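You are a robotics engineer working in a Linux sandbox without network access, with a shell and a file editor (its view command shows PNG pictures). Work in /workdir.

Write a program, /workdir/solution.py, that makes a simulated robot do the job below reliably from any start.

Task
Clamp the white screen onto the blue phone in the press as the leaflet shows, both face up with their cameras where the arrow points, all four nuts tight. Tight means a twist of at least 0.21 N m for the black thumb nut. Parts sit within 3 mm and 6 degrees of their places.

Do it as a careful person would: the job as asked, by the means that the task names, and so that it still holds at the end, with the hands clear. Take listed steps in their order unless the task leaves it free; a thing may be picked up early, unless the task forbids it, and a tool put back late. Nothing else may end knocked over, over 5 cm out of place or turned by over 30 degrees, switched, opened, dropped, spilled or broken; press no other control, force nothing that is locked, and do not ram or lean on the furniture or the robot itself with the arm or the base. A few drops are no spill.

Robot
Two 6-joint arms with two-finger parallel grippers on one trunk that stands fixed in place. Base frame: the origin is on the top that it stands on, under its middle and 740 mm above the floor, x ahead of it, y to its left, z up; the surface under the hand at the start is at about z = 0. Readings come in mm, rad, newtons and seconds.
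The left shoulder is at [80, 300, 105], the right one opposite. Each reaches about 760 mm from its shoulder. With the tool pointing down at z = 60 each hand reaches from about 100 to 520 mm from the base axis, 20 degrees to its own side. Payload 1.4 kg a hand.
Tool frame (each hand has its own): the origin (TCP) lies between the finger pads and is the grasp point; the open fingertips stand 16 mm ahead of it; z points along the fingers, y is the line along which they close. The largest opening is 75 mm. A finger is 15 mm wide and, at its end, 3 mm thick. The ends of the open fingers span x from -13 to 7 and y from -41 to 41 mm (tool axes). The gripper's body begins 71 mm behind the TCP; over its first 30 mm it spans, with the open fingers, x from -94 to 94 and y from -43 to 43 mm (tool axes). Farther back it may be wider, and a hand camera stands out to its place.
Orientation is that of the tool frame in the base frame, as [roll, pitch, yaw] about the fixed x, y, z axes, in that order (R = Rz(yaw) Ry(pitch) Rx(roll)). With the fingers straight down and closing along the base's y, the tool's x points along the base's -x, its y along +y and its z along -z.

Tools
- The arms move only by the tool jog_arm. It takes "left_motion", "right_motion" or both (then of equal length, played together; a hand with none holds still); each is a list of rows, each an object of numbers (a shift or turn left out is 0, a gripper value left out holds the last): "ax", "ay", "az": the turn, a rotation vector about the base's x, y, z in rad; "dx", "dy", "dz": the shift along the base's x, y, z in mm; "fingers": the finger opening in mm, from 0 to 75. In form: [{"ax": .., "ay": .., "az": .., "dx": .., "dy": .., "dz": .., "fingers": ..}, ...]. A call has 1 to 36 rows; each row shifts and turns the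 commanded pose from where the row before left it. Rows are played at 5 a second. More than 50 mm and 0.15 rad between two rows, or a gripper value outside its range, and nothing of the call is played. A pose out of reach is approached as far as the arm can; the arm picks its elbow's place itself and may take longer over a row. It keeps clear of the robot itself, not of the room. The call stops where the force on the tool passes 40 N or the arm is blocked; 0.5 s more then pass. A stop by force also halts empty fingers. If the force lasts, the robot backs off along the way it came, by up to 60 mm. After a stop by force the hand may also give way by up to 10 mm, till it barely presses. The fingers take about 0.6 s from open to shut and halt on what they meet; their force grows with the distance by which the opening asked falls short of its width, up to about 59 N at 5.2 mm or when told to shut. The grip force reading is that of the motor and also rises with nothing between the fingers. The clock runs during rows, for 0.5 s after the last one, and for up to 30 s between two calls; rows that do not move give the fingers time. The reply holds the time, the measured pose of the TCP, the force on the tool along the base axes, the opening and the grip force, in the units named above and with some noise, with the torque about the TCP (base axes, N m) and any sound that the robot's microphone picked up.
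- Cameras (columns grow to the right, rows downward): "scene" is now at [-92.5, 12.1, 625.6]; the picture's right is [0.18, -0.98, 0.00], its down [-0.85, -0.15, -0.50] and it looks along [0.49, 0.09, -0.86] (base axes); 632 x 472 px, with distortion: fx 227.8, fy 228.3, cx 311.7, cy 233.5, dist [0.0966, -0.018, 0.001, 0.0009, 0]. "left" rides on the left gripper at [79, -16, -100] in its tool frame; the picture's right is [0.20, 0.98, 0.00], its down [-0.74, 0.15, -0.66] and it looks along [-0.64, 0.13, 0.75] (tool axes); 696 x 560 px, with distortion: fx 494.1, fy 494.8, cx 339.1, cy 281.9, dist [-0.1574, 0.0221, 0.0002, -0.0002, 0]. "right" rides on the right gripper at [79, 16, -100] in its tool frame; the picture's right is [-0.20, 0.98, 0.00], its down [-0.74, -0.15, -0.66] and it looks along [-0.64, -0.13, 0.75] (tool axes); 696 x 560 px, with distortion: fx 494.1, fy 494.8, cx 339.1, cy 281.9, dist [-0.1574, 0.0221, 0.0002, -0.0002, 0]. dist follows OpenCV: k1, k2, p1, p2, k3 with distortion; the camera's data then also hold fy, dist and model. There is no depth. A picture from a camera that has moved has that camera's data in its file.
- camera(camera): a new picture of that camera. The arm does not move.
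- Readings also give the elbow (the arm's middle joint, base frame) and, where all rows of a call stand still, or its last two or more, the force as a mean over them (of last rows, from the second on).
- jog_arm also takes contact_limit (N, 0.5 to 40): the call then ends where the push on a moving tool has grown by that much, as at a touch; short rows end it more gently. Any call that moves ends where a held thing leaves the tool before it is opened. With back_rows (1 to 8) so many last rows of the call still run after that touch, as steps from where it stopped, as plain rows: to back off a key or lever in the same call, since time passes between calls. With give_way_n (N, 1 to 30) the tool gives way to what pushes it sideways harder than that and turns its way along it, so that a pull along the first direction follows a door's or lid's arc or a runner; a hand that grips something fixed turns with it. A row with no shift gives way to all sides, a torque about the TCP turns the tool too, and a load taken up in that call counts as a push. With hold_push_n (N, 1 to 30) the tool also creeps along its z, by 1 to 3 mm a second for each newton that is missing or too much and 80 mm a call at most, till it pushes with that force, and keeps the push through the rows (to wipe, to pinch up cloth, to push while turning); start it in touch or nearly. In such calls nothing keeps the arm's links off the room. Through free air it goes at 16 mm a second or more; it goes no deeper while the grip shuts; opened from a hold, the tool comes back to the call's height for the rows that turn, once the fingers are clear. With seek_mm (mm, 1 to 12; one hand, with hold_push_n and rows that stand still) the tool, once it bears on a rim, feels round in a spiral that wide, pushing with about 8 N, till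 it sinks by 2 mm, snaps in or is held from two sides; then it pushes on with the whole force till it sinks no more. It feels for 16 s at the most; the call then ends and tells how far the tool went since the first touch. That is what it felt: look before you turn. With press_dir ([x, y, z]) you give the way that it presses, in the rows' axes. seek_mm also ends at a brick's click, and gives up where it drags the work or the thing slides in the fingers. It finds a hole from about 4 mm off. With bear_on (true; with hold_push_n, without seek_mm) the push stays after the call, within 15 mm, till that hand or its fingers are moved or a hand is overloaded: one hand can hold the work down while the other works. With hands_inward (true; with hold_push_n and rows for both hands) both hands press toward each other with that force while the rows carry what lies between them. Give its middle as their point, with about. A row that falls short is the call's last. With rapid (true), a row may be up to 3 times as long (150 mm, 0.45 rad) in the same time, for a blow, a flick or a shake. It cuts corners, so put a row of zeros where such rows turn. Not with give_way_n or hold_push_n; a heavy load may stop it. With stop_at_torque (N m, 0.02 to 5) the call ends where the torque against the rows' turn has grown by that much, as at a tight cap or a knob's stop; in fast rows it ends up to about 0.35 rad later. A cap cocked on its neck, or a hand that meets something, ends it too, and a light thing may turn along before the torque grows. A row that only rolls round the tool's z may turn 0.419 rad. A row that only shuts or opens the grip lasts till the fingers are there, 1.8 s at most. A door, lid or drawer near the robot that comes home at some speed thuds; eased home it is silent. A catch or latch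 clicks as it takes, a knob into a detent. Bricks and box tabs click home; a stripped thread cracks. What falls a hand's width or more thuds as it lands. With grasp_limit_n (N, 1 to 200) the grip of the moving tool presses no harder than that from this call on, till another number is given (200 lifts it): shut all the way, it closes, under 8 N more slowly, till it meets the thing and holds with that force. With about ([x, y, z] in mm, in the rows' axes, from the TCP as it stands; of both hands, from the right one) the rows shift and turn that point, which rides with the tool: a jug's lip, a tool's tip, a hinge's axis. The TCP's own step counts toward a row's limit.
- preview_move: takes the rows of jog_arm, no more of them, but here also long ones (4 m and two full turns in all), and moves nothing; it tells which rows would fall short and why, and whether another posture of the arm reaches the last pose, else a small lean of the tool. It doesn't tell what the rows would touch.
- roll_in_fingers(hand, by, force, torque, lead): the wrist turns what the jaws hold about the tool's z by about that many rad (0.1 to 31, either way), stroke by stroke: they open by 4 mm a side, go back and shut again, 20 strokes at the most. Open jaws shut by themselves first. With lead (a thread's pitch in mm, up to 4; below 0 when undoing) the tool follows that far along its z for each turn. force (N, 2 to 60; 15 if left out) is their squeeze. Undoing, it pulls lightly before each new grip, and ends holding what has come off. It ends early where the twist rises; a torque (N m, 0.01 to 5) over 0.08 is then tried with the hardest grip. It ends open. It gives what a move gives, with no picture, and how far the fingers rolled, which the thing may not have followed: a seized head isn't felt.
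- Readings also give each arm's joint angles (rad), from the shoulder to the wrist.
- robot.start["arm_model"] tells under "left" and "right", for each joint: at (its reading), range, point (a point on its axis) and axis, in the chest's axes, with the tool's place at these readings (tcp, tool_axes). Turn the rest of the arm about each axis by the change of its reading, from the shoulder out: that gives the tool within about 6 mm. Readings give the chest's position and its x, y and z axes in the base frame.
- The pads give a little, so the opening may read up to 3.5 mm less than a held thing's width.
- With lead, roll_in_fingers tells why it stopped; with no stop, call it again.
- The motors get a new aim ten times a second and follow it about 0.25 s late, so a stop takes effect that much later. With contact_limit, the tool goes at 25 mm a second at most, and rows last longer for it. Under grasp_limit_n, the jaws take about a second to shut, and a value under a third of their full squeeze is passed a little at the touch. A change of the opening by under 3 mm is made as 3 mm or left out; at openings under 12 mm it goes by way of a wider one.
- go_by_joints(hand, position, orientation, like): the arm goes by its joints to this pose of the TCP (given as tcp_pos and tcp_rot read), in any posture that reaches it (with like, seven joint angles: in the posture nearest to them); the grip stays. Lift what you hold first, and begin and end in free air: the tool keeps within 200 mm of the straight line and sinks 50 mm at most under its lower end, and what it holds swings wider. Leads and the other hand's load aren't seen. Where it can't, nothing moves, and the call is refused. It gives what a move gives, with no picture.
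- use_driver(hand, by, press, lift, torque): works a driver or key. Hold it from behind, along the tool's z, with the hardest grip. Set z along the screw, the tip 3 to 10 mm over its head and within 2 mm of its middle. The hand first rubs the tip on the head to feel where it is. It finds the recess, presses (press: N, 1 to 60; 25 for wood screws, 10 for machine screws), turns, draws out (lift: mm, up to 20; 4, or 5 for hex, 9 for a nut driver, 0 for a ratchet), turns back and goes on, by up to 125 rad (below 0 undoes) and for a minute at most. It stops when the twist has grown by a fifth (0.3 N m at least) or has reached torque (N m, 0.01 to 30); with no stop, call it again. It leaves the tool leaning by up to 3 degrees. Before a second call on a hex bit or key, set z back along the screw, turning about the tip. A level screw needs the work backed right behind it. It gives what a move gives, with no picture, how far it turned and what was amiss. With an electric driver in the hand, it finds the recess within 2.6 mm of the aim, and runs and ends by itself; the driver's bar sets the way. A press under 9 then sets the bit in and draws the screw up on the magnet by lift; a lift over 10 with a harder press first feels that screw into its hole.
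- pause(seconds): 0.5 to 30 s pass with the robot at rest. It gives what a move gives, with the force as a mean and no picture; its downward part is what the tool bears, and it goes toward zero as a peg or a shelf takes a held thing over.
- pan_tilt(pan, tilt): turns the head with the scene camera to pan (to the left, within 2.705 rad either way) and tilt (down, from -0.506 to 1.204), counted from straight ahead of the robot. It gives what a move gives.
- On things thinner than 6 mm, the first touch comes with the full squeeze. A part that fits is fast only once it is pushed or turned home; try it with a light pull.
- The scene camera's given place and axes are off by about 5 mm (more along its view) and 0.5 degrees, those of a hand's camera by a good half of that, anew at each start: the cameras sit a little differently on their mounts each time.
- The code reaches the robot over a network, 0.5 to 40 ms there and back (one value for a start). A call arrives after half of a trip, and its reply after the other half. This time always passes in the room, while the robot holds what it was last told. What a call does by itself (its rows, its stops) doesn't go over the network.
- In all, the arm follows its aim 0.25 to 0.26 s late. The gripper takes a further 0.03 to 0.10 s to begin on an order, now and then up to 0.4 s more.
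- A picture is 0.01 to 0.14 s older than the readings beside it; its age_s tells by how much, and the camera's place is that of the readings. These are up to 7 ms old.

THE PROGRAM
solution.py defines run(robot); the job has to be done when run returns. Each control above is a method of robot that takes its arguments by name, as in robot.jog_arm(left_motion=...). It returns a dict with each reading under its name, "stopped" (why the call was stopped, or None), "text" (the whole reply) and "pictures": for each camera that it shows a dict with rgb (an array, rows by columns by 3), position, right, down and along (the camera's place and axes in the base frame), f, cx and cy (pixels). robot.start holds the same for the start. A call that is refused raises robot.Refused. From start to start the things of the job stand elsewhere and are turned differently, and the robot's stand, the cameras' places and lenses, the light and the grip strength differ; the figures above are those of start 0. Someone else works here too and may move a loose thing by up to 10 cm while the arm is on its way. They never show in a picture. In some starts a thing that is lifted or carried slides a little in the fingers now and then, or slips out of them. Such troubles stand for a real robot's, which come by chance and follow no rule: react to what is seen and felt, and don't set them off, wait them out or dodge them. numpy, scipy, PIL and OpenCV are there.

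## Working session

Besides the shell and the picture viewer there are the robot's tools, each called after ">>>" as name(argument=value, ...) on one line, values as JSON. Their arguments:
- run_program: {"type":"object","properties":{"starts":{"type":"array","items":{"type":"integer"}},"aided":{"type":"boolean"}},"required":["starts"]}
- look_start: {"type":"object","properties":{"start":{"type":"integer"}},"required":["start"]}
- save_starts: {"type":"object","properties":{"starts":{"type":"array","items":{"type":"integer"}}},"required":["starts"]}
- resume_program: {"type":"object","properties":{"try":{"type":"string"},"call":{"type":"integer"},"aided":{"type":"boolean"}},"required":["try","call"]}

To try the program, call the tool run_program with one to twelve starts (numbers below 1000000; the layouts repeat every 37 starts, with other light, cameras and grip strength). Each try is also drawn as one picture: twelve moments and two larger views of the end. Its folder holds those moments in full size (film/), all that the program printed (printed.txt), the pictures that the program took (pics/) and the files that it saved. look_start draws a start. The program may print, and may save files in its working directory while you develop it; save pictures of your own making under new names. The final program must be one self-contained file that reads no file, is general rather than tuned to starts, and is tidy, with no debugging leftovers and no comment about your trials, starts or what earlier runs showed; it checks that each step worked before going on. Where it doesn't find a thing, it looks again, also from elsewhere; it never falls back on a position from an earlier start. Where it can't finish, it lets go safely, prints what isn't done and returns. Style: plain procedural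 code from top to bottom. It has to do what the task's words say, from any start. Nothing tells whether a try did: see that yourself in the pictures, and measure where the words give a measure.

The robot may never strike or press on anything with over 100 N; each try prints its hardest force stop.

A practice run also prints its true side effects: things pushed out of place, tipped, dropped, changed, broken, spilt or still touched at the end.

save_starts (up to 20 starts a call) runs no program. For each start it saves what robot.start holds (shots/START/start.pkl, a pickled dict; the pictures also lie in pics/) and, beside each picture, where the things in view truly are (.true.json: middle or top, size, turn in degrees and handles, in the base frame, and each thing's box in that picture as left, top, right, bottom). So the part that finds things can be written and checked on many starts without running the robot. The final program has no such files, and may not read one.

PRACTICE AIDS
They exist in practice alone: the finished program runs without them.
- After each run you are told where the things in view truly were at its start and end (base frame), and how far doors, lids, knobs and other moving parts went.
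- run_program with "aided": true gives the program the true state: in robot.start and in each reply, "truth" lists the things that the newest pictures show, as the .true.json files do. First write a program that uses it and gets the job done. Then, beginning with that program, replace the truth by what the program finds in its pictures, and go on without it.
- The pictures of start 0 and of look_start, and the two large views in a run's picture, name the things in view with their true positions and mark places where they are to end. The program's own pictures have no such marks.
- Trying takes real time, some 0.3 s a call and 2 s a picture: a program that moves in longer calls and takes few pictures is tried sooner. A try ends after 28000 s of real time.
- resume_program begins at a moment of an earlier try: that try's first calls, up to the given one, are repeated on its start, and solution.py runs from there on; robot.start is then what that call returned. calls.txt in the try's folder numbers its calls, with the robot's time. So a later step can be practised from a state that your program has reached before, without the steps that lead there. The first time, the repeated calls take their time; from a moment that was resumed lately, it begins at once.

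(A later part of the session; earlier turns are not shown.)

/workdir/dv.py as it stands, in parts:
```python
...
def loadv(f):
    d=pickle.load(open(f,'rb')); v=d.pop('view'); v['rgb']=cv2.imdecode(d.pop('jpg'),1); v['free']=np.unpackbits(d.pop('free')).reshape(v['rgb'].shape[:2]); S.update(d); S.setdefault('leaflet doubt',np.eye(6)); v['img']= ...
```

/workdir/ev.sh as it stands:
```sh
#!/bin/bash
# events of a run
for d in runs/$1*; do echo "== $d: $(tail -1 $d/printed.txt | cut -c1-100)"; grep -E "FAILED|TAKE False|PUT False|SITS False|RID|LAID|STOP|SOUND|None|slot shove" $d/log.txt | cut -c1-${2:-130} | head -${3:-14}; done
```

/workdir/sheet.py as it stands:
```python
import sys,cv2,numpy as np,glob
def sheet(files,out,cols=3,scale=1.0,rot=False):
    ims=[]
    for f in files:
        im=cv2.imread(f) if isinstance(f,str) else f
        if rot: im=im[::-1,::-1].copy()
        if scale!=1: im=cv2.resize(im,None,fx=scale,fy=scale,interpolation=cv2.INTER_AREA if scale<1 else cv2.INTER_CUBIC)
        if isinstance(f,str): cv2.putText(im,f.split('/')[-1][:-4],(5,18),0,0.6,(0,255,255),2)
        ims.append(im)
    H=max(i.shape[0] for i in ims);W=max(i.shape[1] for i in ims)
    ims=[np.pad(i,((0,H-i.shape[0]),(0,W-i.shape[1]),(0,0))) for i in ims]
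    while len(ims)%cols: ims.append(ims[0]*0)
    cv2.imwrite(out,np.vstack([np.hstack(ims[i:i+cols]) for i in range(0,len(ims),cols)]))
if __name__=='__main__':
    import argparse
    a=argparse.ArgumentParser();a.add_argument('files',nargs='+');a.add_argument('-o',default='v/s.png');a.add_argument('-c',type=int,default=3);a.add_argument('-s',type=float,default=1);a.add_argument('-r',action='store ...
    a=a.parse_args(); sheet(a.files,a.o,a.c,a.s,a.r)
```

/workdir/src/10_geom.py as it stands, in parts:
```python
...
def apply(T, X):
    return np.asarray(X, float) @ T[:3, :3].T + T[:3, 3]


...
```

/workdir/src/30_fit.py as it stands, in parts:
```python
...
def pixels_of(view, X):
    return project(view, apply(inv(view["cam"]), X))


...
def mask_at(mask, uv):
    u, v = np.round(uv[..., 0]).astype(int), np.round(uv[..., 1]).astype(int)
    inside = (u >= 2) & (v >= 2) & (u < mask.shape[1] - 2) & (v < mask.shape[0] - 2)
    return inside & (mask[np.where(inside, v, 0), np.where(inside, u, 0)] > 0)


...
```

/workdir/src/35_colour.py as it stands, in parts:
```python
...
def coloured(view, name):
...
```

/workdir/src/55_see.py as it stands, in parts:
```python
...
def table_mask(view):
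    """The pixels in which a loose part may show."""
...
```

>>> run_program(starts=[4,8,13,16,17,18,21,22,25,32,34,35])

```text
start 4: the program ran to its end; ended at 1167 s after 740 calls; force stops 0; side effects: none; picture: runs/028_start4/film.png
truly, at the start (base frame, mm): corner stop middle [201.0, -25.0, 7.0], turned -136.0 degrees; corner stop middle [85.0, 50.0, 7.0], turned 115.0 degrees; corner stop middle [296.0, -232.0, 7.0], turned -65.0 degrees; corner stop middle [150.0, 207.0, 7.0], turned -67.0 degrees; blue phone body middle [273.0, 129.0, 15.0], turned -7.0 degrees; white screen middle [407.0, 34.0, 12.0], turned -47.0 degrees; yellow foam pad middle [13.0, 162.0, 5.0], turned 126.0 degrees; red press plate middle [587.0, -275.0, 17.0], turned 20.0 degrees; rubber spring middle [366.0, -360.0, 6.0], turned -36.0 degrees; rubber spring middle [527.0, -70.0, 6.0], turned 8.0 degrees; rubber spring middle [415.0, -503.0, 6.0], turned 21.0 degrees; rubber spring middle [469.0, -491.0, 6.0], turned 80.0 degrees; black thumb nut middle [115.0, -74.0, 7.0], turned -20.0 degrees; black thumb nut middle [490.0, -167.0, 7.0], turned 18.0 degrees; black thumb nut middle [346.0, -289.0, 7.0], turned 113.0 degrees; black thumb nut middle [295.0, -372.0, 7.0], turned 45.0 degrees
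truly, at the end (base frame, mm): red press plate middle [355.0, -107.0, 52.0], turned 135.0 degrees; rubber spring middle [261.0, -63.0, 46.0], turned 113.0 degrees; rubber spring middle [311.0, -14.0, 46.0], turned 56.0 degrees; rubber spring middle [449.0, -152.0, 46.0], turned 84.0 degrees; black thumb nut middle [311.0, -14.0, 59.0], turned -66.0 degrees; black thumb nut middle [449.0, -152.0, 59.0], turned 19.0 degrees; black thumb nut middle [261.0, -63.0, 59.0], turned 174.0 degrees; black thumb nut middle [400.0, -202.0, 59.0], turned 81.0 degrees; leaflet middle [549.0, 110.0, 133.0], turned -45.0 degrees
real 770 0.62 0.54 0.46 0.49
Done: the screen is clamped on the phone and all four nuts are tight.

start 8: the program ran to its end; ended at 568 s after 417 calls; force stops 0; side effects: none; picture: runs/028_start8/film.png
truly, at the start (base frame, mm): corner stop middle [216.0, -31.0, 7.0], turned -78.0 degrees; corner stop middle [278.0, 59.0, 7.0], turned -83.0 degrees; corner stop middle [215.0, 181.0, 7.0], turned -95.0 degrees; corner stop middle [168.0, 99.0, 7.0], turned -111.0 degrees; blue phone body middle [432.0, 178.0, 15.0], turned -80.0 degrees; white screen middle [447.0, 17.0, 12.0], turned -89.0 degrees; yellow foam pad middle [255.0, 308.0, 5.0], turned 177.0 degrees; red press plate middle [499.0, -381.0, 17.0], turned -171.0 degrees; rubber spring middle [198.0, -129.0, 6.0], turned 149.0 degrees; rubber spring middle [346.0, -560.0, 6.0], turned 99.0 degrees; rubber spring middle [193.0, -385.0, 6.0], turned -110.0 degrees; rubber spring middle [396.0, -502.0, 6.0], turned 9.0 degrees; black thumb nut middle [341.0, -289.0, 7.0], turned 116.0 degrees; black thumb nut middle [201.0, -243.0, 7.0], turned -61.0 degrees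; black thumb nut middle [311.0, -368.0, 7.0], turned -123.0 degrees; leaflet middle [612.0, 5.0, 133.0], turned -88.0 degrees
truly, at the end (base frame, mm): corner stop middle [356.0, -14.0, 22.0], turned 2.0 degrees; corner stop middle [356.0, -142.0, 22.0], turned -90.0 degrees; corner stop middle [294.0, -14.0, 22.0], turned 89.0 degrees; corner stop middle [294.0, -142.0, 22.0], turned -179.0 degrees; yellow foam pad middle [325.0, -79.0, 30.0], turned 90.0 degrees; red press plate middle [325.0, -78.0, 51.0], turned -90.0 degrees; rubber spring middle [360.0, -176.0, 46.0], turned 43.0 degrees; rubber spring middle [360.0, 20.0, 46.0], turned -128.0 degrees; rubber spring middle [290.0, -176.0, 46.0], turned 22.0 degrees; rubber spring middle [290.0, 21.0, 46.0], turned 143.0 degrees; black thumb nut middle [290.0, -176.0, 66.0], turned -33.0 degrees; black thumb nut middle [290.0, 21.0, 66.0], turned -91.0 degrees; black thumb nut middle [118.0, -373.0, 7.0], turned -53.0 degrees; black thumb nut middle [360.0, -176.0, 66.0], turned 117.0 degrees; leaflet middle [612.0, 5.0, 133.0], turned -88.0 degrees
real 484 0.00 0.00 0.00
Not done: putting in place: nut; tightening the nuts

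start 13: the program ran to its end; ended at 1386 s after 939 calls; force stops 0; side effects: none; picture: runs/028_start13/film.png
truly, at the start (base frame, mm): corner stop middle [259.0, 233.0, 7.0], turned -63.0 degrees; corner stop middle [167.0, -45.0, 7.0], turned 121.0 degrees; corner stop middle [259.0, 303.0, 7.0], turned -42.0 degrees; corner stop middle [198.0, 160.0, 7.0], turned -139.0 degrees; blue phone body middle [371.0, 167.0, 5.0], turned -72.0 degrees; white screen middle [423.0, -8.0, 10.0], turned -83.0 degrees; yellow foam pad middle [532.0, 301.0, 5.0], turned 33.0 degrees; red press plate middle [382.0, -394.0, 17.0], turned -176.0 degrees; rubber spring middle [158.0, -161.0, 6.0], turned -91.0 degrees; rubber spring middle [330.0, -269.0, 6.0], turned -132.0 degrees; black thumb nut middle [234.0, -211.0, 7.0], turned 20.0 degrees; black thumb nut middle [448.0, -161.0, 7.0], turned -33.0 degrees; black thumb nut middle [277.0, -278.0, 7.0], turned -124.0 degrees; black thumb nut middle [458.0, -518.0, 7.0], turned -131.0 degrees; leaflet middle [608.0, -18.0, 133.0], turned -87.0 degrees
truly, at the end (base frame, mm): corner stop middle [294.0, -141.0, 22.0], turned -179.0 degrees; corner stop middle [294.0, -13.0, 22.0], turned 91.0 degrees; red press plate middle [325.0, -77.0, 51.0], turned -90.0 degrees; rubber spring middle [360.0, -175.0, 46.0], turned -85.0 degrees; rubber spring middle [360.0, 21.0, 46.0], turned 112.0 degrees; black thumb nut middle [290.0, -176.0, 59.0], turned -108.0 degrees; black thumb nut middle [290.0, 20.0, 59.0], turned -88.0 degrees; black thumb nut middle [360.0, -176.0, 59.0], turned 162.0 degrees; black thumb nut middle [360.0, 20.0, 59.0], turned -50.0 degrees; leaflet middle [608.0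, -18.0, 133.0], turned -87.0 degrees
real 929 0.62 0.48 0.65 0.46
Done: the screen is clamped on the phone and all four nuts are tight.

start 16: the program ran to its end; ended at 1146 s after 720 calls; force stops 0; side effects: none; picture: runs/028_start16/film.png
truly, at the start (base frame, mm): corner stop middle [260.0, 94.0, 7.0], turned -117.0 degrees; corner stop middle [247.0, -92.0, 7.0], turned -112.0 degrees; corner stop middle [159.0, 79.0, 7.0], turned 48.0 degrees; corner stop middle [55.0, 97.0, 7.0], turned -89.0 degrees; blue phone body middle [358.0, 156.0, 4.0], turned -110.0 degrees; white screen middle [439.0, -13.0, 12.0], turned -90.0 degrees; yellow foam pad middle [490.0, 280.0, 5.0], turned 90.0 degrees; red press plate middle [434.0, -487.0, 17.0], turned 86.0 degrees; rubber spring middle [308.0, -249.0, 6.0], turned -70.0 degrees; rubber spring middle [159.0, -53.0, 6.0], turned -163.0 degrees; rubber spring middle [231.0, -230.0, 6.0], turned -11.0 degrees; black thumb nut middle [264.0, -393.0, 7.0], turned -1.0 degrees; black thumb nut middle [420.0, -147.0, 7.0], turned -154.0 degrees; leaflet middle [601.0, -144.0, 133.0], turned -89.0 degrees
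truly, at the end (base frame, mm): corner stop middle [294.0, -13.0, 22.0], turned 90.0 degrees; corner stop middle [295.0, -142.0, 22.0], turned -180.0 degrees; red press plate middle [325.0, -78.0, 51.0], turned -90.0 degrees; rubber spring middle [359.0, 20.0, 46.0], turned 34.0 degrees; rubber spring middle [360.0, -175.0, 46.0], turned -165.0 degrees; black thumb nut middle [360.0, -176.0, 59.0], turned 162.0 degrees; black thumb nut middle [360.0, 21.0, 59.0], turned 91.0 degrees; black thumb nut middle [290.0, 20.0, 59.0], turned -116.0 degrees; black thumb nut middle [290.0, -176.0, 59.0], turned 44.0 degrees; leaflet middle [601.0, -144.0, 133.0], turned -89.0 degrees
real 751 0.73 0.46 0.50 0.69
Done: the screen is clamped on the phone and all four nuts are tight.

start 17: the program ran to its end; ended at 342 s after 177 calls; force stops 0; side effects: none; picture: runs/028_start17/film.png
truly, at the start (base frame, mm): corner stop middle [122.0, -110.0, 7.0], turned 176.0 degrees; corner stop middle [349.0, 190.0, 7.0], turned 151.0 degrees; corner stop middle [197.0, -129.0, 7.0], turned 110.0 degrees; corner stop middle [497.0, 96.0, 7.0], turned 173.0 degrees; blue phone body middle [342.0, 83.0, 4.0], turned -80.0 degrees; white screen middle [439.0, -136.0, 12.0], turned -98.0 degrees; yellow foam pad middle [302.0, 293.0, 5.0], turned 134.0 degrees; red press plate middle [405.0, -404.0, 17.0], turned 71.0 degrees; rubber spring middle [440.0, -568.0, 6.0], turned 150.0 degrees; rubber spring middle [104.0, -527.0, 6.0], turned 127.0 degrees; rubber spring middle [154.0, -285.0, 6.0], turned -94.0 degrees; rubber spring middle [216.0, -260.0, 6.0], turned -65.0 degrees; black thumb nut middle [364.0, -629.0, 7.0], turned 1.0 degrees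; black thumb nut middle [253.0, -513.0, 7.0], turned -138.0 degrees; black thumb nut middle [300.0, -678.0, 7.0], turned 36.0 degrees; black thumb nut middle [283.0, -612.0, 7.0], turned -16.0 degrees
truly, at the end (base frame, mm): corner stop middle [356.0, -242.0, 22.0], turned -90.0 degrees; corner stop middle [355.0, -114.0, 22.0], turned 0.0 degrees; corner stop middle [295.0, -242.0, 22.0], turned 178.0 degrees; corner stop middle [294.0, -114.0, 22.0], turned 89.0 degrees; blue phone body middle [342.0, 83.0, 4.0], turned -80.0 degrees; white screen middle [439.0, -136.0, 12.0], turned -98.0 degrees; yellow foam pad middle [302.0, 293.0, 5.0], turned 134.0 degrees; red press plate middle [405.0, -404.0, 17.0], turned 71.0 degrees; rubber spring middle [440.0, -568.0, 6.0], turned 150.0 degrees; rubber spring middle [104.0, -527.0, 6.0], turned 127.0 degrees; rubber spring middle [154.0, -285.0, 6.0], turned -94.0 degrees; rubber spring middle [216.0, -260.0, 6.0], turned -65.0 degrees; black thumb nut middle [364.0, -629.0, 7.0], turned 1.0 degrees; black thumb nut middle [253.0, -513.0, 7.0], turned -138.0 degrees; black thumb nut middle [283.0, -612.0, 7.0], turned -16.0 degrees; leaflet middle [616.0, -200.0, 133.0], turned -89.0 degrees
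real 335 0.00 0.00 0.00 0.00
Not done: putting in place: stop, phone, screen, pad, plate, spring, nut; tightening the nuts

start 18: the program ran to its end; ended at 1078 s after 683 calls; force stops 0; side effects: none; picture: runs/028_start18/film.png
truly, at the start (base frame, mm): corner stop middle [427.0, -53.0, 7.0], turned 172.0 degrees; corner stop middle [211.0, 83.0, 7.0], turned -22.0 degrees; corner stop middle [60.0, 137.0, 7.0], turned 173.0 degrees; corner stop middle [250.0, 170.0, 7.0], turned -103.0 degrees; blue phone body middle [403.0, 251.0, 12.0], turned -84.0 degrees; white screen middle [433.0, 104.0, 12.0], turned -95.0 degrees; yellow foam pad middle [240.0, 344.0, 5.0], turned 13.0 degrees; red press plate middle [495.0, -308.0, 17.0], turned -22.0 degrees; rubber spring middle [343.0, -191.0, 6.0], turned 172.0 degrees; rubber spring middle [388.0, -115.0, 6.0], turned -144.0 degrees; rubber spring middle [246.0, -287.0, 6.0], turned 3.0 degrees; rubber spring middle [136.0, -94.0, 6.0], turned -17.0 degrees; black thumb nut middle [208.0, -32.0, 7.0], turned 57.0 degrees; black thumb nut middle [167.0, -320.0, 7.0], turned 165.0 degrees; black thumb nut middle [257.0, -184.0, 7.0], turned 33.0 degrees; leaflet middle [602.0, 47.0, 133.0], turned -92.0 degrees
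truly, at the end (base frame, mm): corner stop middle [294.0, -42.0, 22.0], turned -179.0 degrees; corner stop middle [294.0, 87.0, 22.0], turned 91.0 degrees; red press plate middle [324.0, 23.0, 51.0], turned 90.0 degrees; rubber spring middle [360.0, 121.0, 46.0], turned 157.0 degrees; black thumb nut middle [290.0, 120.0, 59.0], turned -104.0 degrees; black thumb nut middle [360.0, -76.0, 59.0], turned 54.0 degrees; black thumb nut middle [290.0, -76.0, 59.0], turned 80.0 degrees; black thumb nut middle [360.0, 120.0, 59.0], turned -13.0 degrees; leaflet middle [602.0, 47.0, 133.0], turned -92.0 degrees
real 721 0.72 0.54 0.62 0.46
Done: the screen is clamped on the phone and all four nuts are tight.

start 21: the program ran to its end; ended at 1239 s after 807 calls; force stops 0; side effects: none; picture: runs/028_start21/film.png
truly, at the start (base frame, mm): corner stop middle [187.0, 92.0, 7.0], turned -51.0 degrees; corner stop middle [241.0, 30.0, 7.0], turned 86.0 degrees; corner stop middle [524.0, 157.0, 7.0], turned -143.0 degrees; corner stop middle [244.0, 170.0, 7.0], turned 103.0 degrees; blue phone body middle [387.0, 129.0, 10.0], turned -73.0 degrees; white screen middle [439.0, -29.0, 12.0], turned -96.0 degrees; yellow foam pad middle [288.0, 310.0, 5.0], turned -145.0 degrees; red press plate middle [399.0, -346.0, 17.0], turned -89.0 degrees; rubber spring middle [179.0, -282.0, 6.0], turned 10.0 degrees; rubber spring middle [239.0, -25.0, 6.0], turned -77.0 degrees; rubber spring middle [193.0, -538.0, 6.0], turned -120.0 degrees; black thumb nut middle [206.0, -95.0, 7.0], turned -146.0 degrees; black thumb nut middle [316.0, -588.0, 7.0], turned 54.0 degrees; black thumb nut middle [154.0, -226.0, 7.0], turned -14.0 degrees;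 leaflet middle [599.0, -124.0, 133.0], turned -89.0 degrees
truly, at the end (base frame, mm): corner stop middle [356.0, -142.0, 22.0], turned -91.0 degrees; corner stop middle [294.0, -142.0, 22.0], turned -180.0 degrees; corner stop middle [294.0, -13.0, 22.0], turned 90.0 degrees; corner stop middle [356.0, -14.0, 22.0], turned 0.0 degrees; blue phone body middle [324.0, -77.0, 19.0], turned -90.0 degrees; white screen middle [325.0, -78.0, 24.0], turned -90.0 degrees; yellow foam pad middle [326.0, -77.0, 30.0], turned 90.0 degrees; red press plate middle [325.0, -78.0, 52.0], turned -90.0 degrees; rubber spring middle [290.0, 20.0, 46.0], turned -8.0 degrees; rubber spring middle [291.0, -176.0, 46.0], turned -38.0 degrees; black thumb nut middle [290.0, -175.0, 59.0], turned 68.0 degrees; black thumb nut middle [360.0, 20.0, 59.0], turned -172.0 degrees; black thumb nut middle [360.0, -176.0, 59.0], turned -92.0 degrees; black thumb nut middle [290.0, 20.0, 59.0], turned 126.0 degrees; leaflet middle [599.0, -124.0, 133.0], turned -89.0 degrees
real 828 0.46 0.45 0.50 0.45
Done: the screen is clamped on the phone and all four nuts are tight.

start 22: the program ran to its end; ended at 1047 s after 707 calls; force stops 0; side effects: none; picture: runs/028_start22/film.png
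truly, at the start (base frame, mm): corner stop middle [510.0, 422.0, 7.0], turned -75.0 degrees; corner stop middle [351.0, 492.0, 7.0], turned 14.0 degrees; corner stop middle [220.0, 206.0, 7.0], turned -31.0 degrees; corner stop middle [149.0, 131.0, 7.0], turned -32.0 degrees; blue phone body middle [376.0, 333.0, 9.0], turned -71.0 degrees; white screen middle [461.0, 172.0, 12.0], turned -99.0 degrees; yellow foam pad middle [154.0, 497.0, 5.0], turned 102.0 degrees; red press plate middle [535.0, -225.0, 17.0], turned -9.0 degrees; rubber spring middle [477.0, 46.0, 6.0], turned 51.0 degrees; rubber spring middle [226.0, 54.0, 6.0], turned 101.0 degrees; rubber spring middle [283.0, -76.0, 6.0], turned 26.0 degrees; rubber spring middle [322.0, -282.0, 6.0], turned 40.0 degrees; black thumb nut middle [409.0, -23.0, 7.0], turned 161.0 degrees; black thumb nut middle [476.0, -16.0, 7.0], turned -26.0 degrees; black thumb nut middle [209.0, -52.0, 7.0], turned 116.0 degrees; black thumb nut middle [217.0, -237.0, 7.0], turned 58.0 degrees
truly, at the end (base frame, mm): corner stop middle [294.0, 59.0, 22.0], turned -176.0 degrees; corner stop middle [294.0, 187.0, 22.0], turned 90.0 degrees; red press plate middle [325.0, 123.0, 51.0], turned 90.0 degrees; rubber spring middle [359.0, 220.0, 46.0], turned -81.0 degrees; black thumb nut middle [290.0, 220.0, 59.0], turned 117.0 degrees; black thumb nut middle [360.0, 24.0, 59.0], turned -130.0 degrees; black thumb nut middle [360.0, 220.0, 59.0], turned -87.0 degrees; black thumb nut middle [290.0, 24.0, 59.0], turned 115.0 degrees; leaflet middle [619.0, 123.0, 133.0], turned -90.0 degrees
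real 795 0.64 0.61 0.67 0.59
Done: the screen is clamped on the phone and all four nuts are tight.

start 25: the program ran to its end; ended at 1147 s after 721 calls; force stops 0; side effects: none; picture: runs/028_start25/film.png
truly, at the start (base frame, mm): corner stop middle [196.0, -101.0, 7.0], turned -47.0 degrees; corner stop middle [389.0, 268.0, 7.0], turned -66.0 degrees; corner stop middle [80.0, 169.0, 7.0], turned -177.0 degrees; corner stop middle [216.0, 72.0, 7.0], turned 85.0 degrees; blue phone body middle [306.0, 143.0, 4.0], turned -78.0 degrees; white screen middle [426.0, 7.0, 11.0], turned -101.0 degrees; yellow foam pad middle [392.0, 403.0, 5.0], turned -156.0 degrees; red press plate middle [447.0, -337.0, 17.0], turned -90.0 degrees; rubber spring middle [399.0, -171.0, 6.0], turned -139.0 degrees; rubber spring middle [124.0, -223.0, 6.0], turned 27.0 degrees; rubber spring middle [233.0, -542.0, 6.0], turned -52.0 degrees; black thumb nut middle [397.0, -485.0, 7.0], turned -62.0 degrees; black thumb nut middle [419.0, -114.0, 7.0], turned 108.0 degrees; black thumb nut middle [230.0, -253.0, 7.0], turned 66.0 degrees; black thumb nut middle [180.0, -473.0, 7.0], turned -74.0 degrees; leaflet middle [621.0, -78.0, 133.0], turned -91.0 degrees
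truly, at the end (base frame, mm): corner stop middle [294.0, -142.0, 22.0], turned -178.0 degrees; corner stop middle [294.0, -13.0, 22.0], turned 90.0 degrees; red press plate middle [325.0, -77.0, 51.0], turned -90.0 degrees; rubber spring middle [361.0, -175.0, 46.0], turned -120.0 degrees; rubber spring middle [360.0, 21.0, 46.0], turned 98.0 degrees; black thumb nut middle [360.0, -176.0, 59.0], turned -152.0 degrees; black thumb nut middle [290.0, 20.0, 59.0], turned 47.0 degrees; black thumb nut middle [290.0, -176.0, 59.0], turned -88.0 degrees; black thumb nut middle [360.0, 20.0, 59.0], turned 30.0 degrees; leaflet middle [621.0, -78.0, 133.0], turned -91.0 degrees
real 756 0.50 0.45 0.49 0.77
Done: the screen is clamped on the phone and all four nuts are tight.

start 32: the program ran to its end; ended at 1077 s after 731 calls; force stops 0; side effects: none; picture: runs/028_start32/film.png
truly, at the start (base frame, mm): corner stop middle [145.0, -115.0, 7.0], turned -54.0 degrees; corner stop middle [338.0, 133.0, 7.0], turned -77.0 degrees; corner stop middle [217.0, 102.0, 7.0], turned -84.0 degrees; corner stop middle [250.0, 288.0, 7.0], turned 96.0 degrees; blue phone body middle [437.0, 127.0, 15.0], turned -87.0 degrees; white screen middle [450.0, -17.0, 12.0], turned -90.0 degrees; yellow foam pad middle [482.0, 280.0, 5.0], turned -78.0 degrees; red press plate middle [526.0, -446.0, 17.0], turned 92.0 degrees; rubber spring middle [398.0, -110.0, 6.0], turned -152.0 degrees; rubber spring middle [210.0, -200.0, 6.0], turned -26.0 degrees; rubber spring middle [411.0, -203.0, 6.0], turned -128.0 degrees; rubber spring middle [366.0, -207.0, 6.0], turned -58.0 degrees; black thumb nut middle [155.0, -48.0, 7.0], turned 11.0 degrees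; black thumb nut middle [250.0, -76.0, 7.0], turned -161.0 degrees; black thumb nut middle [323.0, -411.0, 7.0], turned 114.0 degrees; black thumb nut middle [221.0, -143.0, 7.0], turned 43.0 degrees
truly, at the end (base frame, mm): corner stop middle [356.0, -142.0, 22.0], turned -90.0 degrees; corner stop middle [294.0, -142.0, 22.0], turned -180.0 degrees; corner stop middle [356.0, -13.0, 22.0], turned 0.0 degrees; corner stop middle [295.0, -13.0, 22.0], turned 91.0 degrees; white screen middle [325.0, -77.0, 24.0], turned -90.0 degrees; yellow foam pad middle [325.0, -76.0, 30.0], turned -90.0 degrees; red press plate middle [325.0, -77.0, 51.0], turned 90.0 degrees; rubber spring middle [360.0, -176.0, 46.0], turned -67.0 degrees; rubber spring middle [290.0, 21.0, 46.0], turned 37.0 degrees; rubber spring middle [360.0, 20.0, 46.0], turned -112.0 degrees; rubber spring middle [291.0, -175.0, 46.0], turned 112.0 degrees; black thumb nut middle [290.0, -176.0, 59.0], turned -173.0 degrees; black thumb nut middle [360.0, 20.0, 59.0], turned 156.0 degrees; black thumb nut middle [290.0, 20.0, 59.0], turned -152.0 degrees; black thumb nut middle [360.0, -176.0, 59.0], turned 168.0 degrees; leaflet middle [617.0, -61.0, 133.0], turned -90.0 degrees
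real 752 0.85 0.67 0.59 0.48
Done: the screen is clamped on the phone and all four nuts are tight.

start 34: the program ran to its end; ended at 1547 s after 794 calls; force stops 0; side effects: none; picture: runs/028_start34/film.png
truly, at the start (base frame, mm): corner stop middle [182.0, 123.0, 7.0], turned 122.0 degrees; corner stop middle [433.0, 473.0, 7.0], turned 65.0 degrees; corner stop middle [473.0, 102.0, 7.0], turned -35.0 degrees; corner stop middle [239.0, 233.0, 7.0], turned -101.0 degrees; blue phone body middle [415.0, 358.0, 15.0], turned -82.0 degrees; white screen middle [419.0, 210.0, 9.0], turned -92.0 degrees; yellow foam pad middle [415.0, 564.0, 5.0], turned -8.0 degrees; red press plate middle [426.0, -173.0, 17.0], turned 105.0 degrees; rubber spring middle [258.0, -187.0, 6.0], turned 130.0 degrees; rubber spring middle [230.0, -301.0, 6.0], turned -43.0 degrees; rubber spring middle [318.0, -243.0, 6.0], turned -145.0 degrees; rubber spring middle [421.0, -333.0, 6.0], turned 81.0 degrees; black thumb nut middle [174.0, -225.0, 7.0], turned -114.0 degrees; black thumb nut middle [247.0, 0.0, 7.0], turned -46.0 degrees; black thumb nut middle [257.0, -130.0, 7.0], turned -28.0 degrees; black thumb nut middle [84.0, -42.0, 7.0], turned 128.0 degrees
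truly, at the end (base frame, mm): corner stop middle [294.0, 186.0, 22.0], turned 87.0 degrees; corner stop middle [356.0, 58.0, 22.0], turned -90.0 degrees; corner stop middle [356.0, 187.0, 22.0], turned 0.0 degrees; corner stop middle [294.0, 58.0, 22.0], turned -179.0 degrees; blue phone body middle [324.0, 122.0, 19.0], turned -90.0 degrees; white screen middle [326.0, 122.0, 24.0], turned -90.0 degrees; yellow foam pad middle [415.0, 564.0, 5.0], turned -8.0 degrees; red press plate middle [426.0, -173.0, 17.0], turned 105.0 degrees; rubber spring middle [258.0, -187.0, 6.0], turned 130.0 degrees; rubber spring middle [230.0, -301.0, 6.0], turned -43.0 degrees; rubber spring middle [318.0, -243.0, 6.0], turned -145.0 degrees; rubber spring middle [421.0, -333.0, 6.0], turned 81.0 degrees; black thumb nut middle [174.0, -225.0, 7.0], turned -114.0 degrees; black thumb nut middle [247.0, 0.0, 7.0], turned -46.0 degrees; black thumb nut middle [257.0, -130.0, 7.0], turned -28.0 degrees; black thumb nut middle [84.0, -42.0, 7.0], turned 128.0 degrees
real 1020 0.00 0.00 0.00 0.00
Not done: putting in place: pad, plate, spring, nut; tightening the nuts

start 35: the program ran to its end; ended at 999 s after 695 calls; force stops 0; side effects: none; picture: runs/028_start35/film.png
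truly, at the start (base frame, mm): corner stop middle [163.0, -60.0, 7.0], turned 26.0 degrees; corner stop middle [241.0, -82.0, 7.0], turned -119.0 degrees; corner stop middle [270.0, 88.0, 7.0], turned -30.0 degrees; corner stop middle [304.0, 188.0, 7.0], turned 4.0 degrees; blue phone body middle [398.0, 158.0, 11.0], turned -89.0 degrees; white screen middle [435.0, -63.0, 11.0], turned -101.0 degrees; yellow foam pad middle [260.0, 317.0, 5.0], turned -165.0 degrees; red press plate middle [310.0, -498.0, 17.0], turned -156.0 degrees; rubber spring middle [184.0, -108.0, 6.0], turned -105.0 degrees; rubber spring middle [427.0, -309.0, 6.0], turned 161.0 degrees; rubber spring middle [400.0, -182.0, 6.0], turned -146.0 degrees; rubber spring middle [466.0, -345.0, 6.0], turned -93.0 degrees; black thumb nut middle [245.0, -280.0, 7.0], turned -133.0 degrees; black thumb nut middle [458.0, -188.0, 7.0], turned 106.0 degrees; black thumb nut middle [128.0, -245.0, 7.0], turned 111.0 degrees; black thumb nut middle [360.0, -234.0, 7.0], turned 128.0 degrees
truly, at the end (base frame, mm): corner stop middle [294.0, -13.0, 22.0], turned 90.0 degrees; corner stop middle [294.0, -141.0, 22.0], turned -178.0 degrees; corner stop middle [356.0, -141.0, 22.0], turned -90.0 degrees; corner stop middle [355.0, -13.0, 22.0], turned -3.0 degrees; blue phone body middle [324.0, -77.0, 19.0], turned -90.0 degrees; white screen middle [325.0, -77.0, 24.0], turned -90.0 degrees; yellow foam pad middle [324.0, -76.0, 30.0], turned 90.0 degrees; red press plate middle [325.0, -77.0, 51.0], turned -90.0 degrees; rubber spring middle [360.0, -176.0, 46.0], turned 129.0 degrees; rubber spring middle [360.0, 20.0, 46.0], turned -167.0 degrees; rubber spring middle [290.0, -175.0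, 46.0], turned -61.0 degrees; black thumb nut middle [360.0, -176.0, 59.0], turned 14.0 degrees; black thumb nut middle [360.0, 21.0, 59.0], turned 136.0 degrees; black thumb nut middle [290.0, 20.0, 59.0], turned 50.0 degrees; black thumb nut middle [290.0, -176.0, 59.0], turned 78.0 degrees; leaflet middle [608.0, -11.0, 133.0], turned -93.0 degrees
real 675 0.94 0.51 0.68 0.51
Done: the screen is clamped on the phone and all four nuts are tight.
```

```bash
cd /workdir; ./ev.sh 028 110 9
```

```text
== runs/028_start13: Done: the screen is clamped on the phone and all four nuts are tight.
[66 p27] APPROACH FAILED
[66 p27] TAKE False gap 45.1 grip 0.0
[153 p52] PLAN screen right slot shove cost 5.8 seat [12.0, 2.5, 0.0, 0.0, 0.0] gap 68 at (424.1 -8.9 8.0 y-82
[325 p102] PUT False
== runs/028_start16: Done: the screen is clamped on the phone and all four nuts are tight.
[93 p36] APPROACH FAILED
[93 p36] TAKE False gap 45.2 grip 0.1
[208 p68] APPROACH FAILED
[208 p68] TAKE False gap 45.2 grip 0.1
== runs/028_start17: Not done: putting in place: stop, phone, screen, pad, plate, spring, nut; tightening the nuts
[53 p23]   STOP jog_arm stopped in row 3 (right hand): the held thing left the tool; the commanded pose is now
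[55 p24] PUT False
[55 p24] PUT False
[55 p24] PUT False
[57 p24] RID None
[125 p43] PLAN stop None
[127 p44] PLAN stop None
[129 p45] PLAN stop None
[131 p46] PLAN stop None
== runs/028_start18: Done: the screen is clamped on the phone and all four nuts are tight.
== runs/028_start21: Done: the screen is clamped on the phone and all four nuts are tight.
[259 p86]   STOP jog_arm stopped in row 4 (right hand): the held thing left the tool; the commanded pose is no
[261 p86] RID None
[261 p86] TAKE False gap 74.8 grip 0.0
[302 p100] PUT False
[365 p120] PUT False
[424 p135] PUT False
== runs/028_start22: Done: the screen is clamped on the phone and all four nuts are tight.
== runs/028_start25: Done: the screen is clamped on the phone and all four nuts are tight.
[137 p48] PLAN stop left slot None cost 6.0 seat [-6.5, -2.0, 1.57, -0.39, 0.0] gap 45 at (74.9 161.8 -0.3 y-1
[150 p51]   STOP jog_arm stopped in row 6 (left hand): the force on the tool changed by as much as was asked; 
[152 p51] LAID
[195 p63] PLAN screen left slot shove cost 4.7 seat [0.0, 2.5, 3.14, -0.13, 0.0] gap 68 at (427.3 5.2 8.4 y-10
== runs/028_start32: Done: the screen is clamped on the phone and all four nuts are tight.
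[63 p25] APPROACH FAILED
[63 p25] TAKE False gap 45.1 grip 0.0
[205 p66] PUT False
[244 p78] PUT False
[296 p95] PUT False
== runs/028_start34: Not done: putting in place: pad, plate, spring, nut; tightening the nuts
[211 p73] PLAN screen left slot shove cost 9.2 seat [0.0, 1.2, 0.0, 0.0, 0.0] gap 68 at (420.7 211.1 8.3 y-91.
[225 p76] APPROACH FAILED
[225 p76] TAKE False gap 74.5 grip 0.0
[227 p77] PLAN screen left slot shove cost 3.3 seat [12.0, 2.5, 0.0, 0.0, 0.0] gap 68 at (426.1 211.0 8.6 y-86
== runs/028_start35: Done: the screen is clamped on the phone and all four nuts are tight.
[392 p116]   STOP jog_arm None ["right hand out of reach, approached as far as the arm can: row 2 (row 2: the 
[393 p116]   STOP jog_arm None ["right hand out of reach, approached as far as the arm can: row 1 (row 1: the 
[393 p116] APPROACH FAILED
[393 p116] TAKE False gap 39.5 grip 0.1
[393 p116] PLAN nut right slot None cost 6.2 seat [0.0, 0.0, 0.26, -0.26, -0.2] gap 46 at (124.6 -244.7 1.1 y0
[406 p119]   STOP jog_arm stopped in row 5 (right hand): the force on the tool changed by as much as was asked
[408 p119] LAID
== runs/028_start4: Done: the screen is clamped on the phone and all four nuts are tight.
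== runs/028_start8: Not done: putting in place: nut; tightening the nuts
[380 p120] PLAN nut None
[382 p121] PLAN nut None
[384 p122] PLAN nut None
[386 p123] PLAN nut None
[388 p124] PLAN nut None
[390 p125] PLAN nut None
[392 p126] PLAN nut None
[394 p127] PLAN nut None
[396 p128] PLAN nut None
```

```bash
cd /workdir && grep -n -B8 -A12 "held thing left" runs/028_start17/log.txt | cut -c1-170; grep -E "PLAN|SITS|KIND" runs/028_start17/log.txt | cut -c1-120 | head -14; grep -E "spot .*stop" runs/028_start17/log.txt | tail -3 | cut -c1-200; grep -E "READY|spot .*pad|PLAN pad" runs/028_start34/log.txt | head -5 | cut -c1-200; grep -c "spot" runs/028_start34/log.txt
```

```text
26-[44 p20]   settle True [-0.8 -1.   1.1  0.4  0.  -0.1] F [-0.7  0.3  1.2]
27-[45 p21]  refit stop 0.94 426 d [-0.4 -0.3  0.1  0.   0.1 -0.1]
28-[46 p21]   settle True [-0.  -0.5  0.1  0.4  0.1 -0.1] F [-0.2  0.3  1. ]
29-[47 p21]   mv 1 miss [ 0.5 -0.4  0.4 -0.1 -0.   0.1] F [ 1.5 -0.1  0.3]
30-[50 p22]  refit stop 0.91 332 d [-0.1 -0.1  0.2  0.3  0.2  0.1]
31-[50 p22] TAKE True gap 28.3 grip 27.9
32-[52 p23]  refit stop 0.95 346 d [-0.  -0.1 -0.2 -0.1  0.1 -0. ]
33-[52 p23] press right 0.89 1671 (326.1 -177.7 0.0 y-90.1 t0.0)
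34:[53 p23]   STOP jog_arm stopped in row 3 (right hand): the held thing left the tool; the commanded pose is now the measured one []
35-[53 p23]   settle False [ 0.4  1.3 -0.   0.3 -0.1  0.2] F [ 0.2  0.  -0.5]
36-[55 p24] PUT False
37-[55 p24] PUT False
38-[55 p24] PUT False
39-[57 p24] RID None
40-[59 p25] press right 0.88 2171 (326.0 -177.7 0.0 y-90.1 t0.0)
41-[59 p25] spot stop0.84@291,-257 spring1.00@153,-285 spring1.00@215,-260
42-[59 p25] PLAN stop right slot 0 cost 1.1 seat [-2.0, -6.5, 3.14, 0.0, 0.0] gap 45 at (116.8 -115.8 -0.6 y175.6 t0.1)
43-[61 p26] press right 0.74 207 (326.0 -177.7 0.0 y-90.1 t0.0)
44-[61 p26]  refit stop 1.00 393 d [-0.4  0.6 -1.2  0.1  0.1  0.3]
45-[63 p26]   settle True [-1.5 -0.8 -0.3 -0.1  0.4 -0.3] F [-1.3 -1.5 -0.4]
46-[64 p27]  refit stop 1.00 454 d [-0.5 -0.3  0.1  0.   0.  -0.2]
[41 p19] PLAN stop right slot 1 cost 1.1 seat [-6.5, -2.0, -1.57, 0.0, 0.0] gap 45 at (189.0 -124.8 -1.0 y109.8 t0.0)
[59 p25] PLAN stop right slot 0 cost 1.1 seat [-2.0, -6.5, 3.14, 0.0, 0.0] gap 45 at (116.8 -115.8 -0.6 y175.6 t0.1)
[80 p31] SITS True stop
[80 p31] PLAN stop left slot 2 cost 2.4 seat [-2.0, -6.5, 3.14, 0.39, 0.0] gap 45 at (493.0 90.2 -0.7 y172.7 t0.1)
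[104 p37] SITS True stop
[104 p37] PLAN stop left slot 3 cost 2.6 seat [-6.5, -2.0, -1.57, 0.39, 0.0] gap 45 at (340.4 189.3 -1.4 y150.6 t0.1)
[125 p43] SITS True stop
[125 p43] PLAN stop None
[127 p44] PLAN stop None
[129 p45] PLAN stop None
[131 p46] PLAN stop None
[136 p48] PLAN stop None
[140 p50] PLAN stop None
[144 p52] PLAN stop None
[170 p65] spot plate0.94@406,-406 screen0.97@441,-138 stop0.79@300,-254 nut1.00@364,-631 spring1.00@217,-261
[172 p66] spot stop0.82@302,-255 spring1.00@217,-261 spring0.97@440,-569
[176 p68] spot plate0.95@407,-408 screen0.83@440,-137 stop0.84@295,-261 spring1.00@155,-286 spring1.00@217,-262 spring0.99@441,-569
[95 p42] READY True ['pad']
292
```

View /workdir/runs/028_start17/film.png

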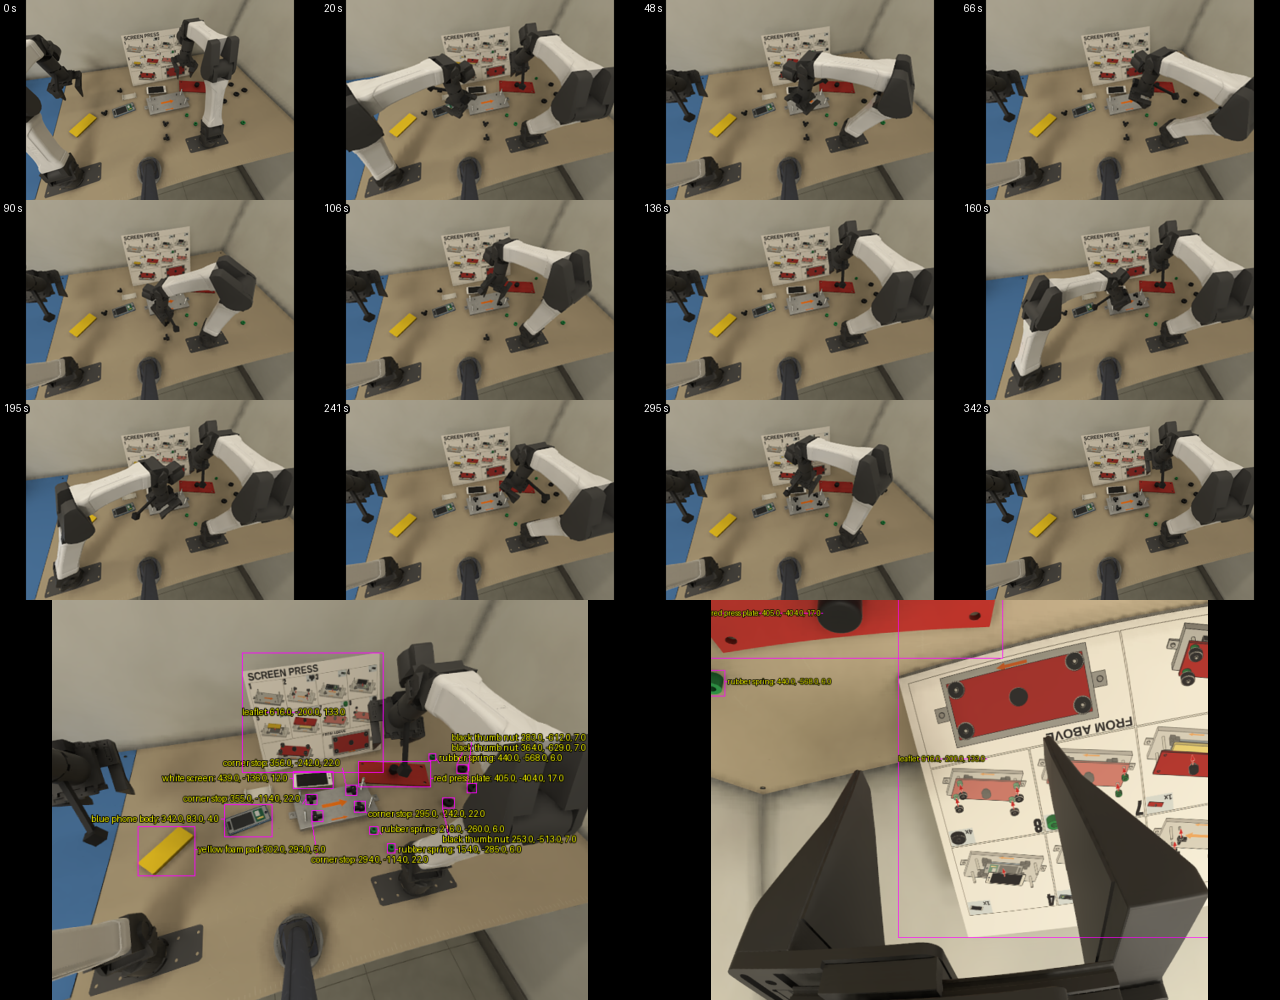

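```bash
cd /workdir && grep -E "spot .*nut" runs/028_start8/log.txt | grep -oE "^\[[0-9]+ p[0-9]+\]|nut[0-9.]+@1[0-9]+,-3[0-9]+" | tr '\n' ' ' | cut -c1-400; echo; grep READY runs/028_start8/log.txt; cat > t59.py <<'EOF'
from dv import *
ims=[]
X=np.array([415,564,10.])
for n in range(8,120):
    try: v=loadv(f'runs/028_start34/st/p{n}.pkl')
    except FileNotFoundError: continue
    uv=pixels_of(v,X)
    if apply(inv(v['cam']),X)[2]>50 and mask_at(v['free'],uv) and np.linalg.norm(v['cam'][:3,3]-X)<450:
        m=coloured(v,'yellow'); a=table_mask(v); im=v['rgb'][:,:,::-1].copy(); im[a==0]//=2; im[cv2.Canny(m*255,1,1)>0]=(255,0,0)
        ims.append(cv2.resize(im[::-1,::-1],None,fx=.6,fy=.6)); print(n,end=' ')
        if len(ims)==4: break
cv2.imwrite('v/s.png',np.hstack(ims))
EOF
python t59.py; cat src/35_colour.py | head -50
```

```text
[35 p16] [41 p19] [45 p21] nut0.97@112,-382 [52 p24] [382 p121] nut0.99@112,-382 [384 p122] nut0.96@112,-381 [386 p123] nut0.96@113,-382 [388 p124] nut0.98@112,-381 [390 p125] nut0.98@113,-381 [392 p126] nut0.99@112,-382 [394 p127] nut0.98@112,-381 [396 p128] nut0.98@112,-381 [398 p129] nut0.99@113,-381 [400 p130] nut0.97@112,-381 [402 p131] nut0.99@112,-382 [404 p132] nut0.99@112,-381 [406 p133] 

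[52 p24] READY True []
18 22 40 94 # ---------------------------------------------------------------- colours (the table top is scaled to a grey of 150)


def coloured(view, name):
    r, g, b = np.moveaxis(view["img"] + 4, 2, 0)
    if name == "dark":
        light = (r + g + b) / 3
        size = 2 * int(view["f"] ** 2 / 5000 + 4) + 1
        around = cv2.morphologyEx(light * view["free"], cv2.MORPH_CLOSE, np.ones((size, size), np.uint8))
        mask = (light < np.clip(0.55 * around, 45, 85)) & (r < 1.35 * g) & (g < 1.35 * r + 3)
    else:
        mask = {"green": (g > 1.45 * r) & (g > 1.1 * b) & (g > 28), "red": (r > 1.9 * g) & (g < 1.5 * b) & (r > 45),
                "orange": (r > 1.2 * g) & (g > 1.2 * b), "yellow": (g > 1.8 * b) & (r < 1.3 * g) & (g > 70)}[name]
    return (mask * view["free"]).astype(np.uint8)


def blobs(view, mask, z, least, most):
    """Patches of a mask that cover so many square mm at the height z: their middle, area, long way and size."""
    count, labels, stats, _ = cv2.connectedComponentsWithStats(mask)
    found = []
    for k in range(1, count):
        if stats[k, 4] < 4:
            continue
        uv = np.argwhere(labels == k)[:, ::-1].astype(float)
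        uv = uv[::1 + len(uv) // 3000]
        X, du, dv = [on_level(view, uv + d, z)[:, :2] for d in ((0, 0), (1, 0), (0, 1))]
        du, dv = du - X, dv - X
        cell = np.abs(du[:, 0] * dv[:, 1] - du[:, 1] * dv[:, 0]) + 1e-9
        area = cell.mean() * stats[k, 4]
        if least < area < most and np.abs(X).max() < 1200:
            middle = np.average(X, 0, cell)
            sizes, ways = np.linalg.eigh(np.cov(X.T, aweights=cell))
            found.append(dict(at=middle, area=area, yaw=np.arctan2(ways[1, 1], ways[0, 1]),
                              size=np.sqrt(12 * np.maximum(sizes[::-1], 0)), pixel=uv.mean(0), points=X))
    return found


def table_colour(view):
    grid = [(x, y, 0) for x in range(90, 420, 10) for y in range(-230, 231, 10)]
    uv = pixels_of(view, grid)
    ahead = apply(inv(view["cam"]), grid)[:, 2] > 50
    u, v = np.round(uv[ahead & mask_at(view["free"], uv)]).astype(int).T
    colours = view["img"][v, u]
    colours = colours[colours.sum(1) > 0.6 * np.percentile(colours.sum(1), 80)]
    tint = colours / colours.sum(1, keepdims=True)
    crowd = (np.linalg.norm(tint[::5, None] - tint, axis=2) < 0.012)
    warm = np.argsort(tint[::5, 0] - tint[::5, 2]).argsort() / len(crowd)
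    return np.median(colours[crowd[np.argmax(crowd.sum(1) * (0.2 + warm))]], 0)
```

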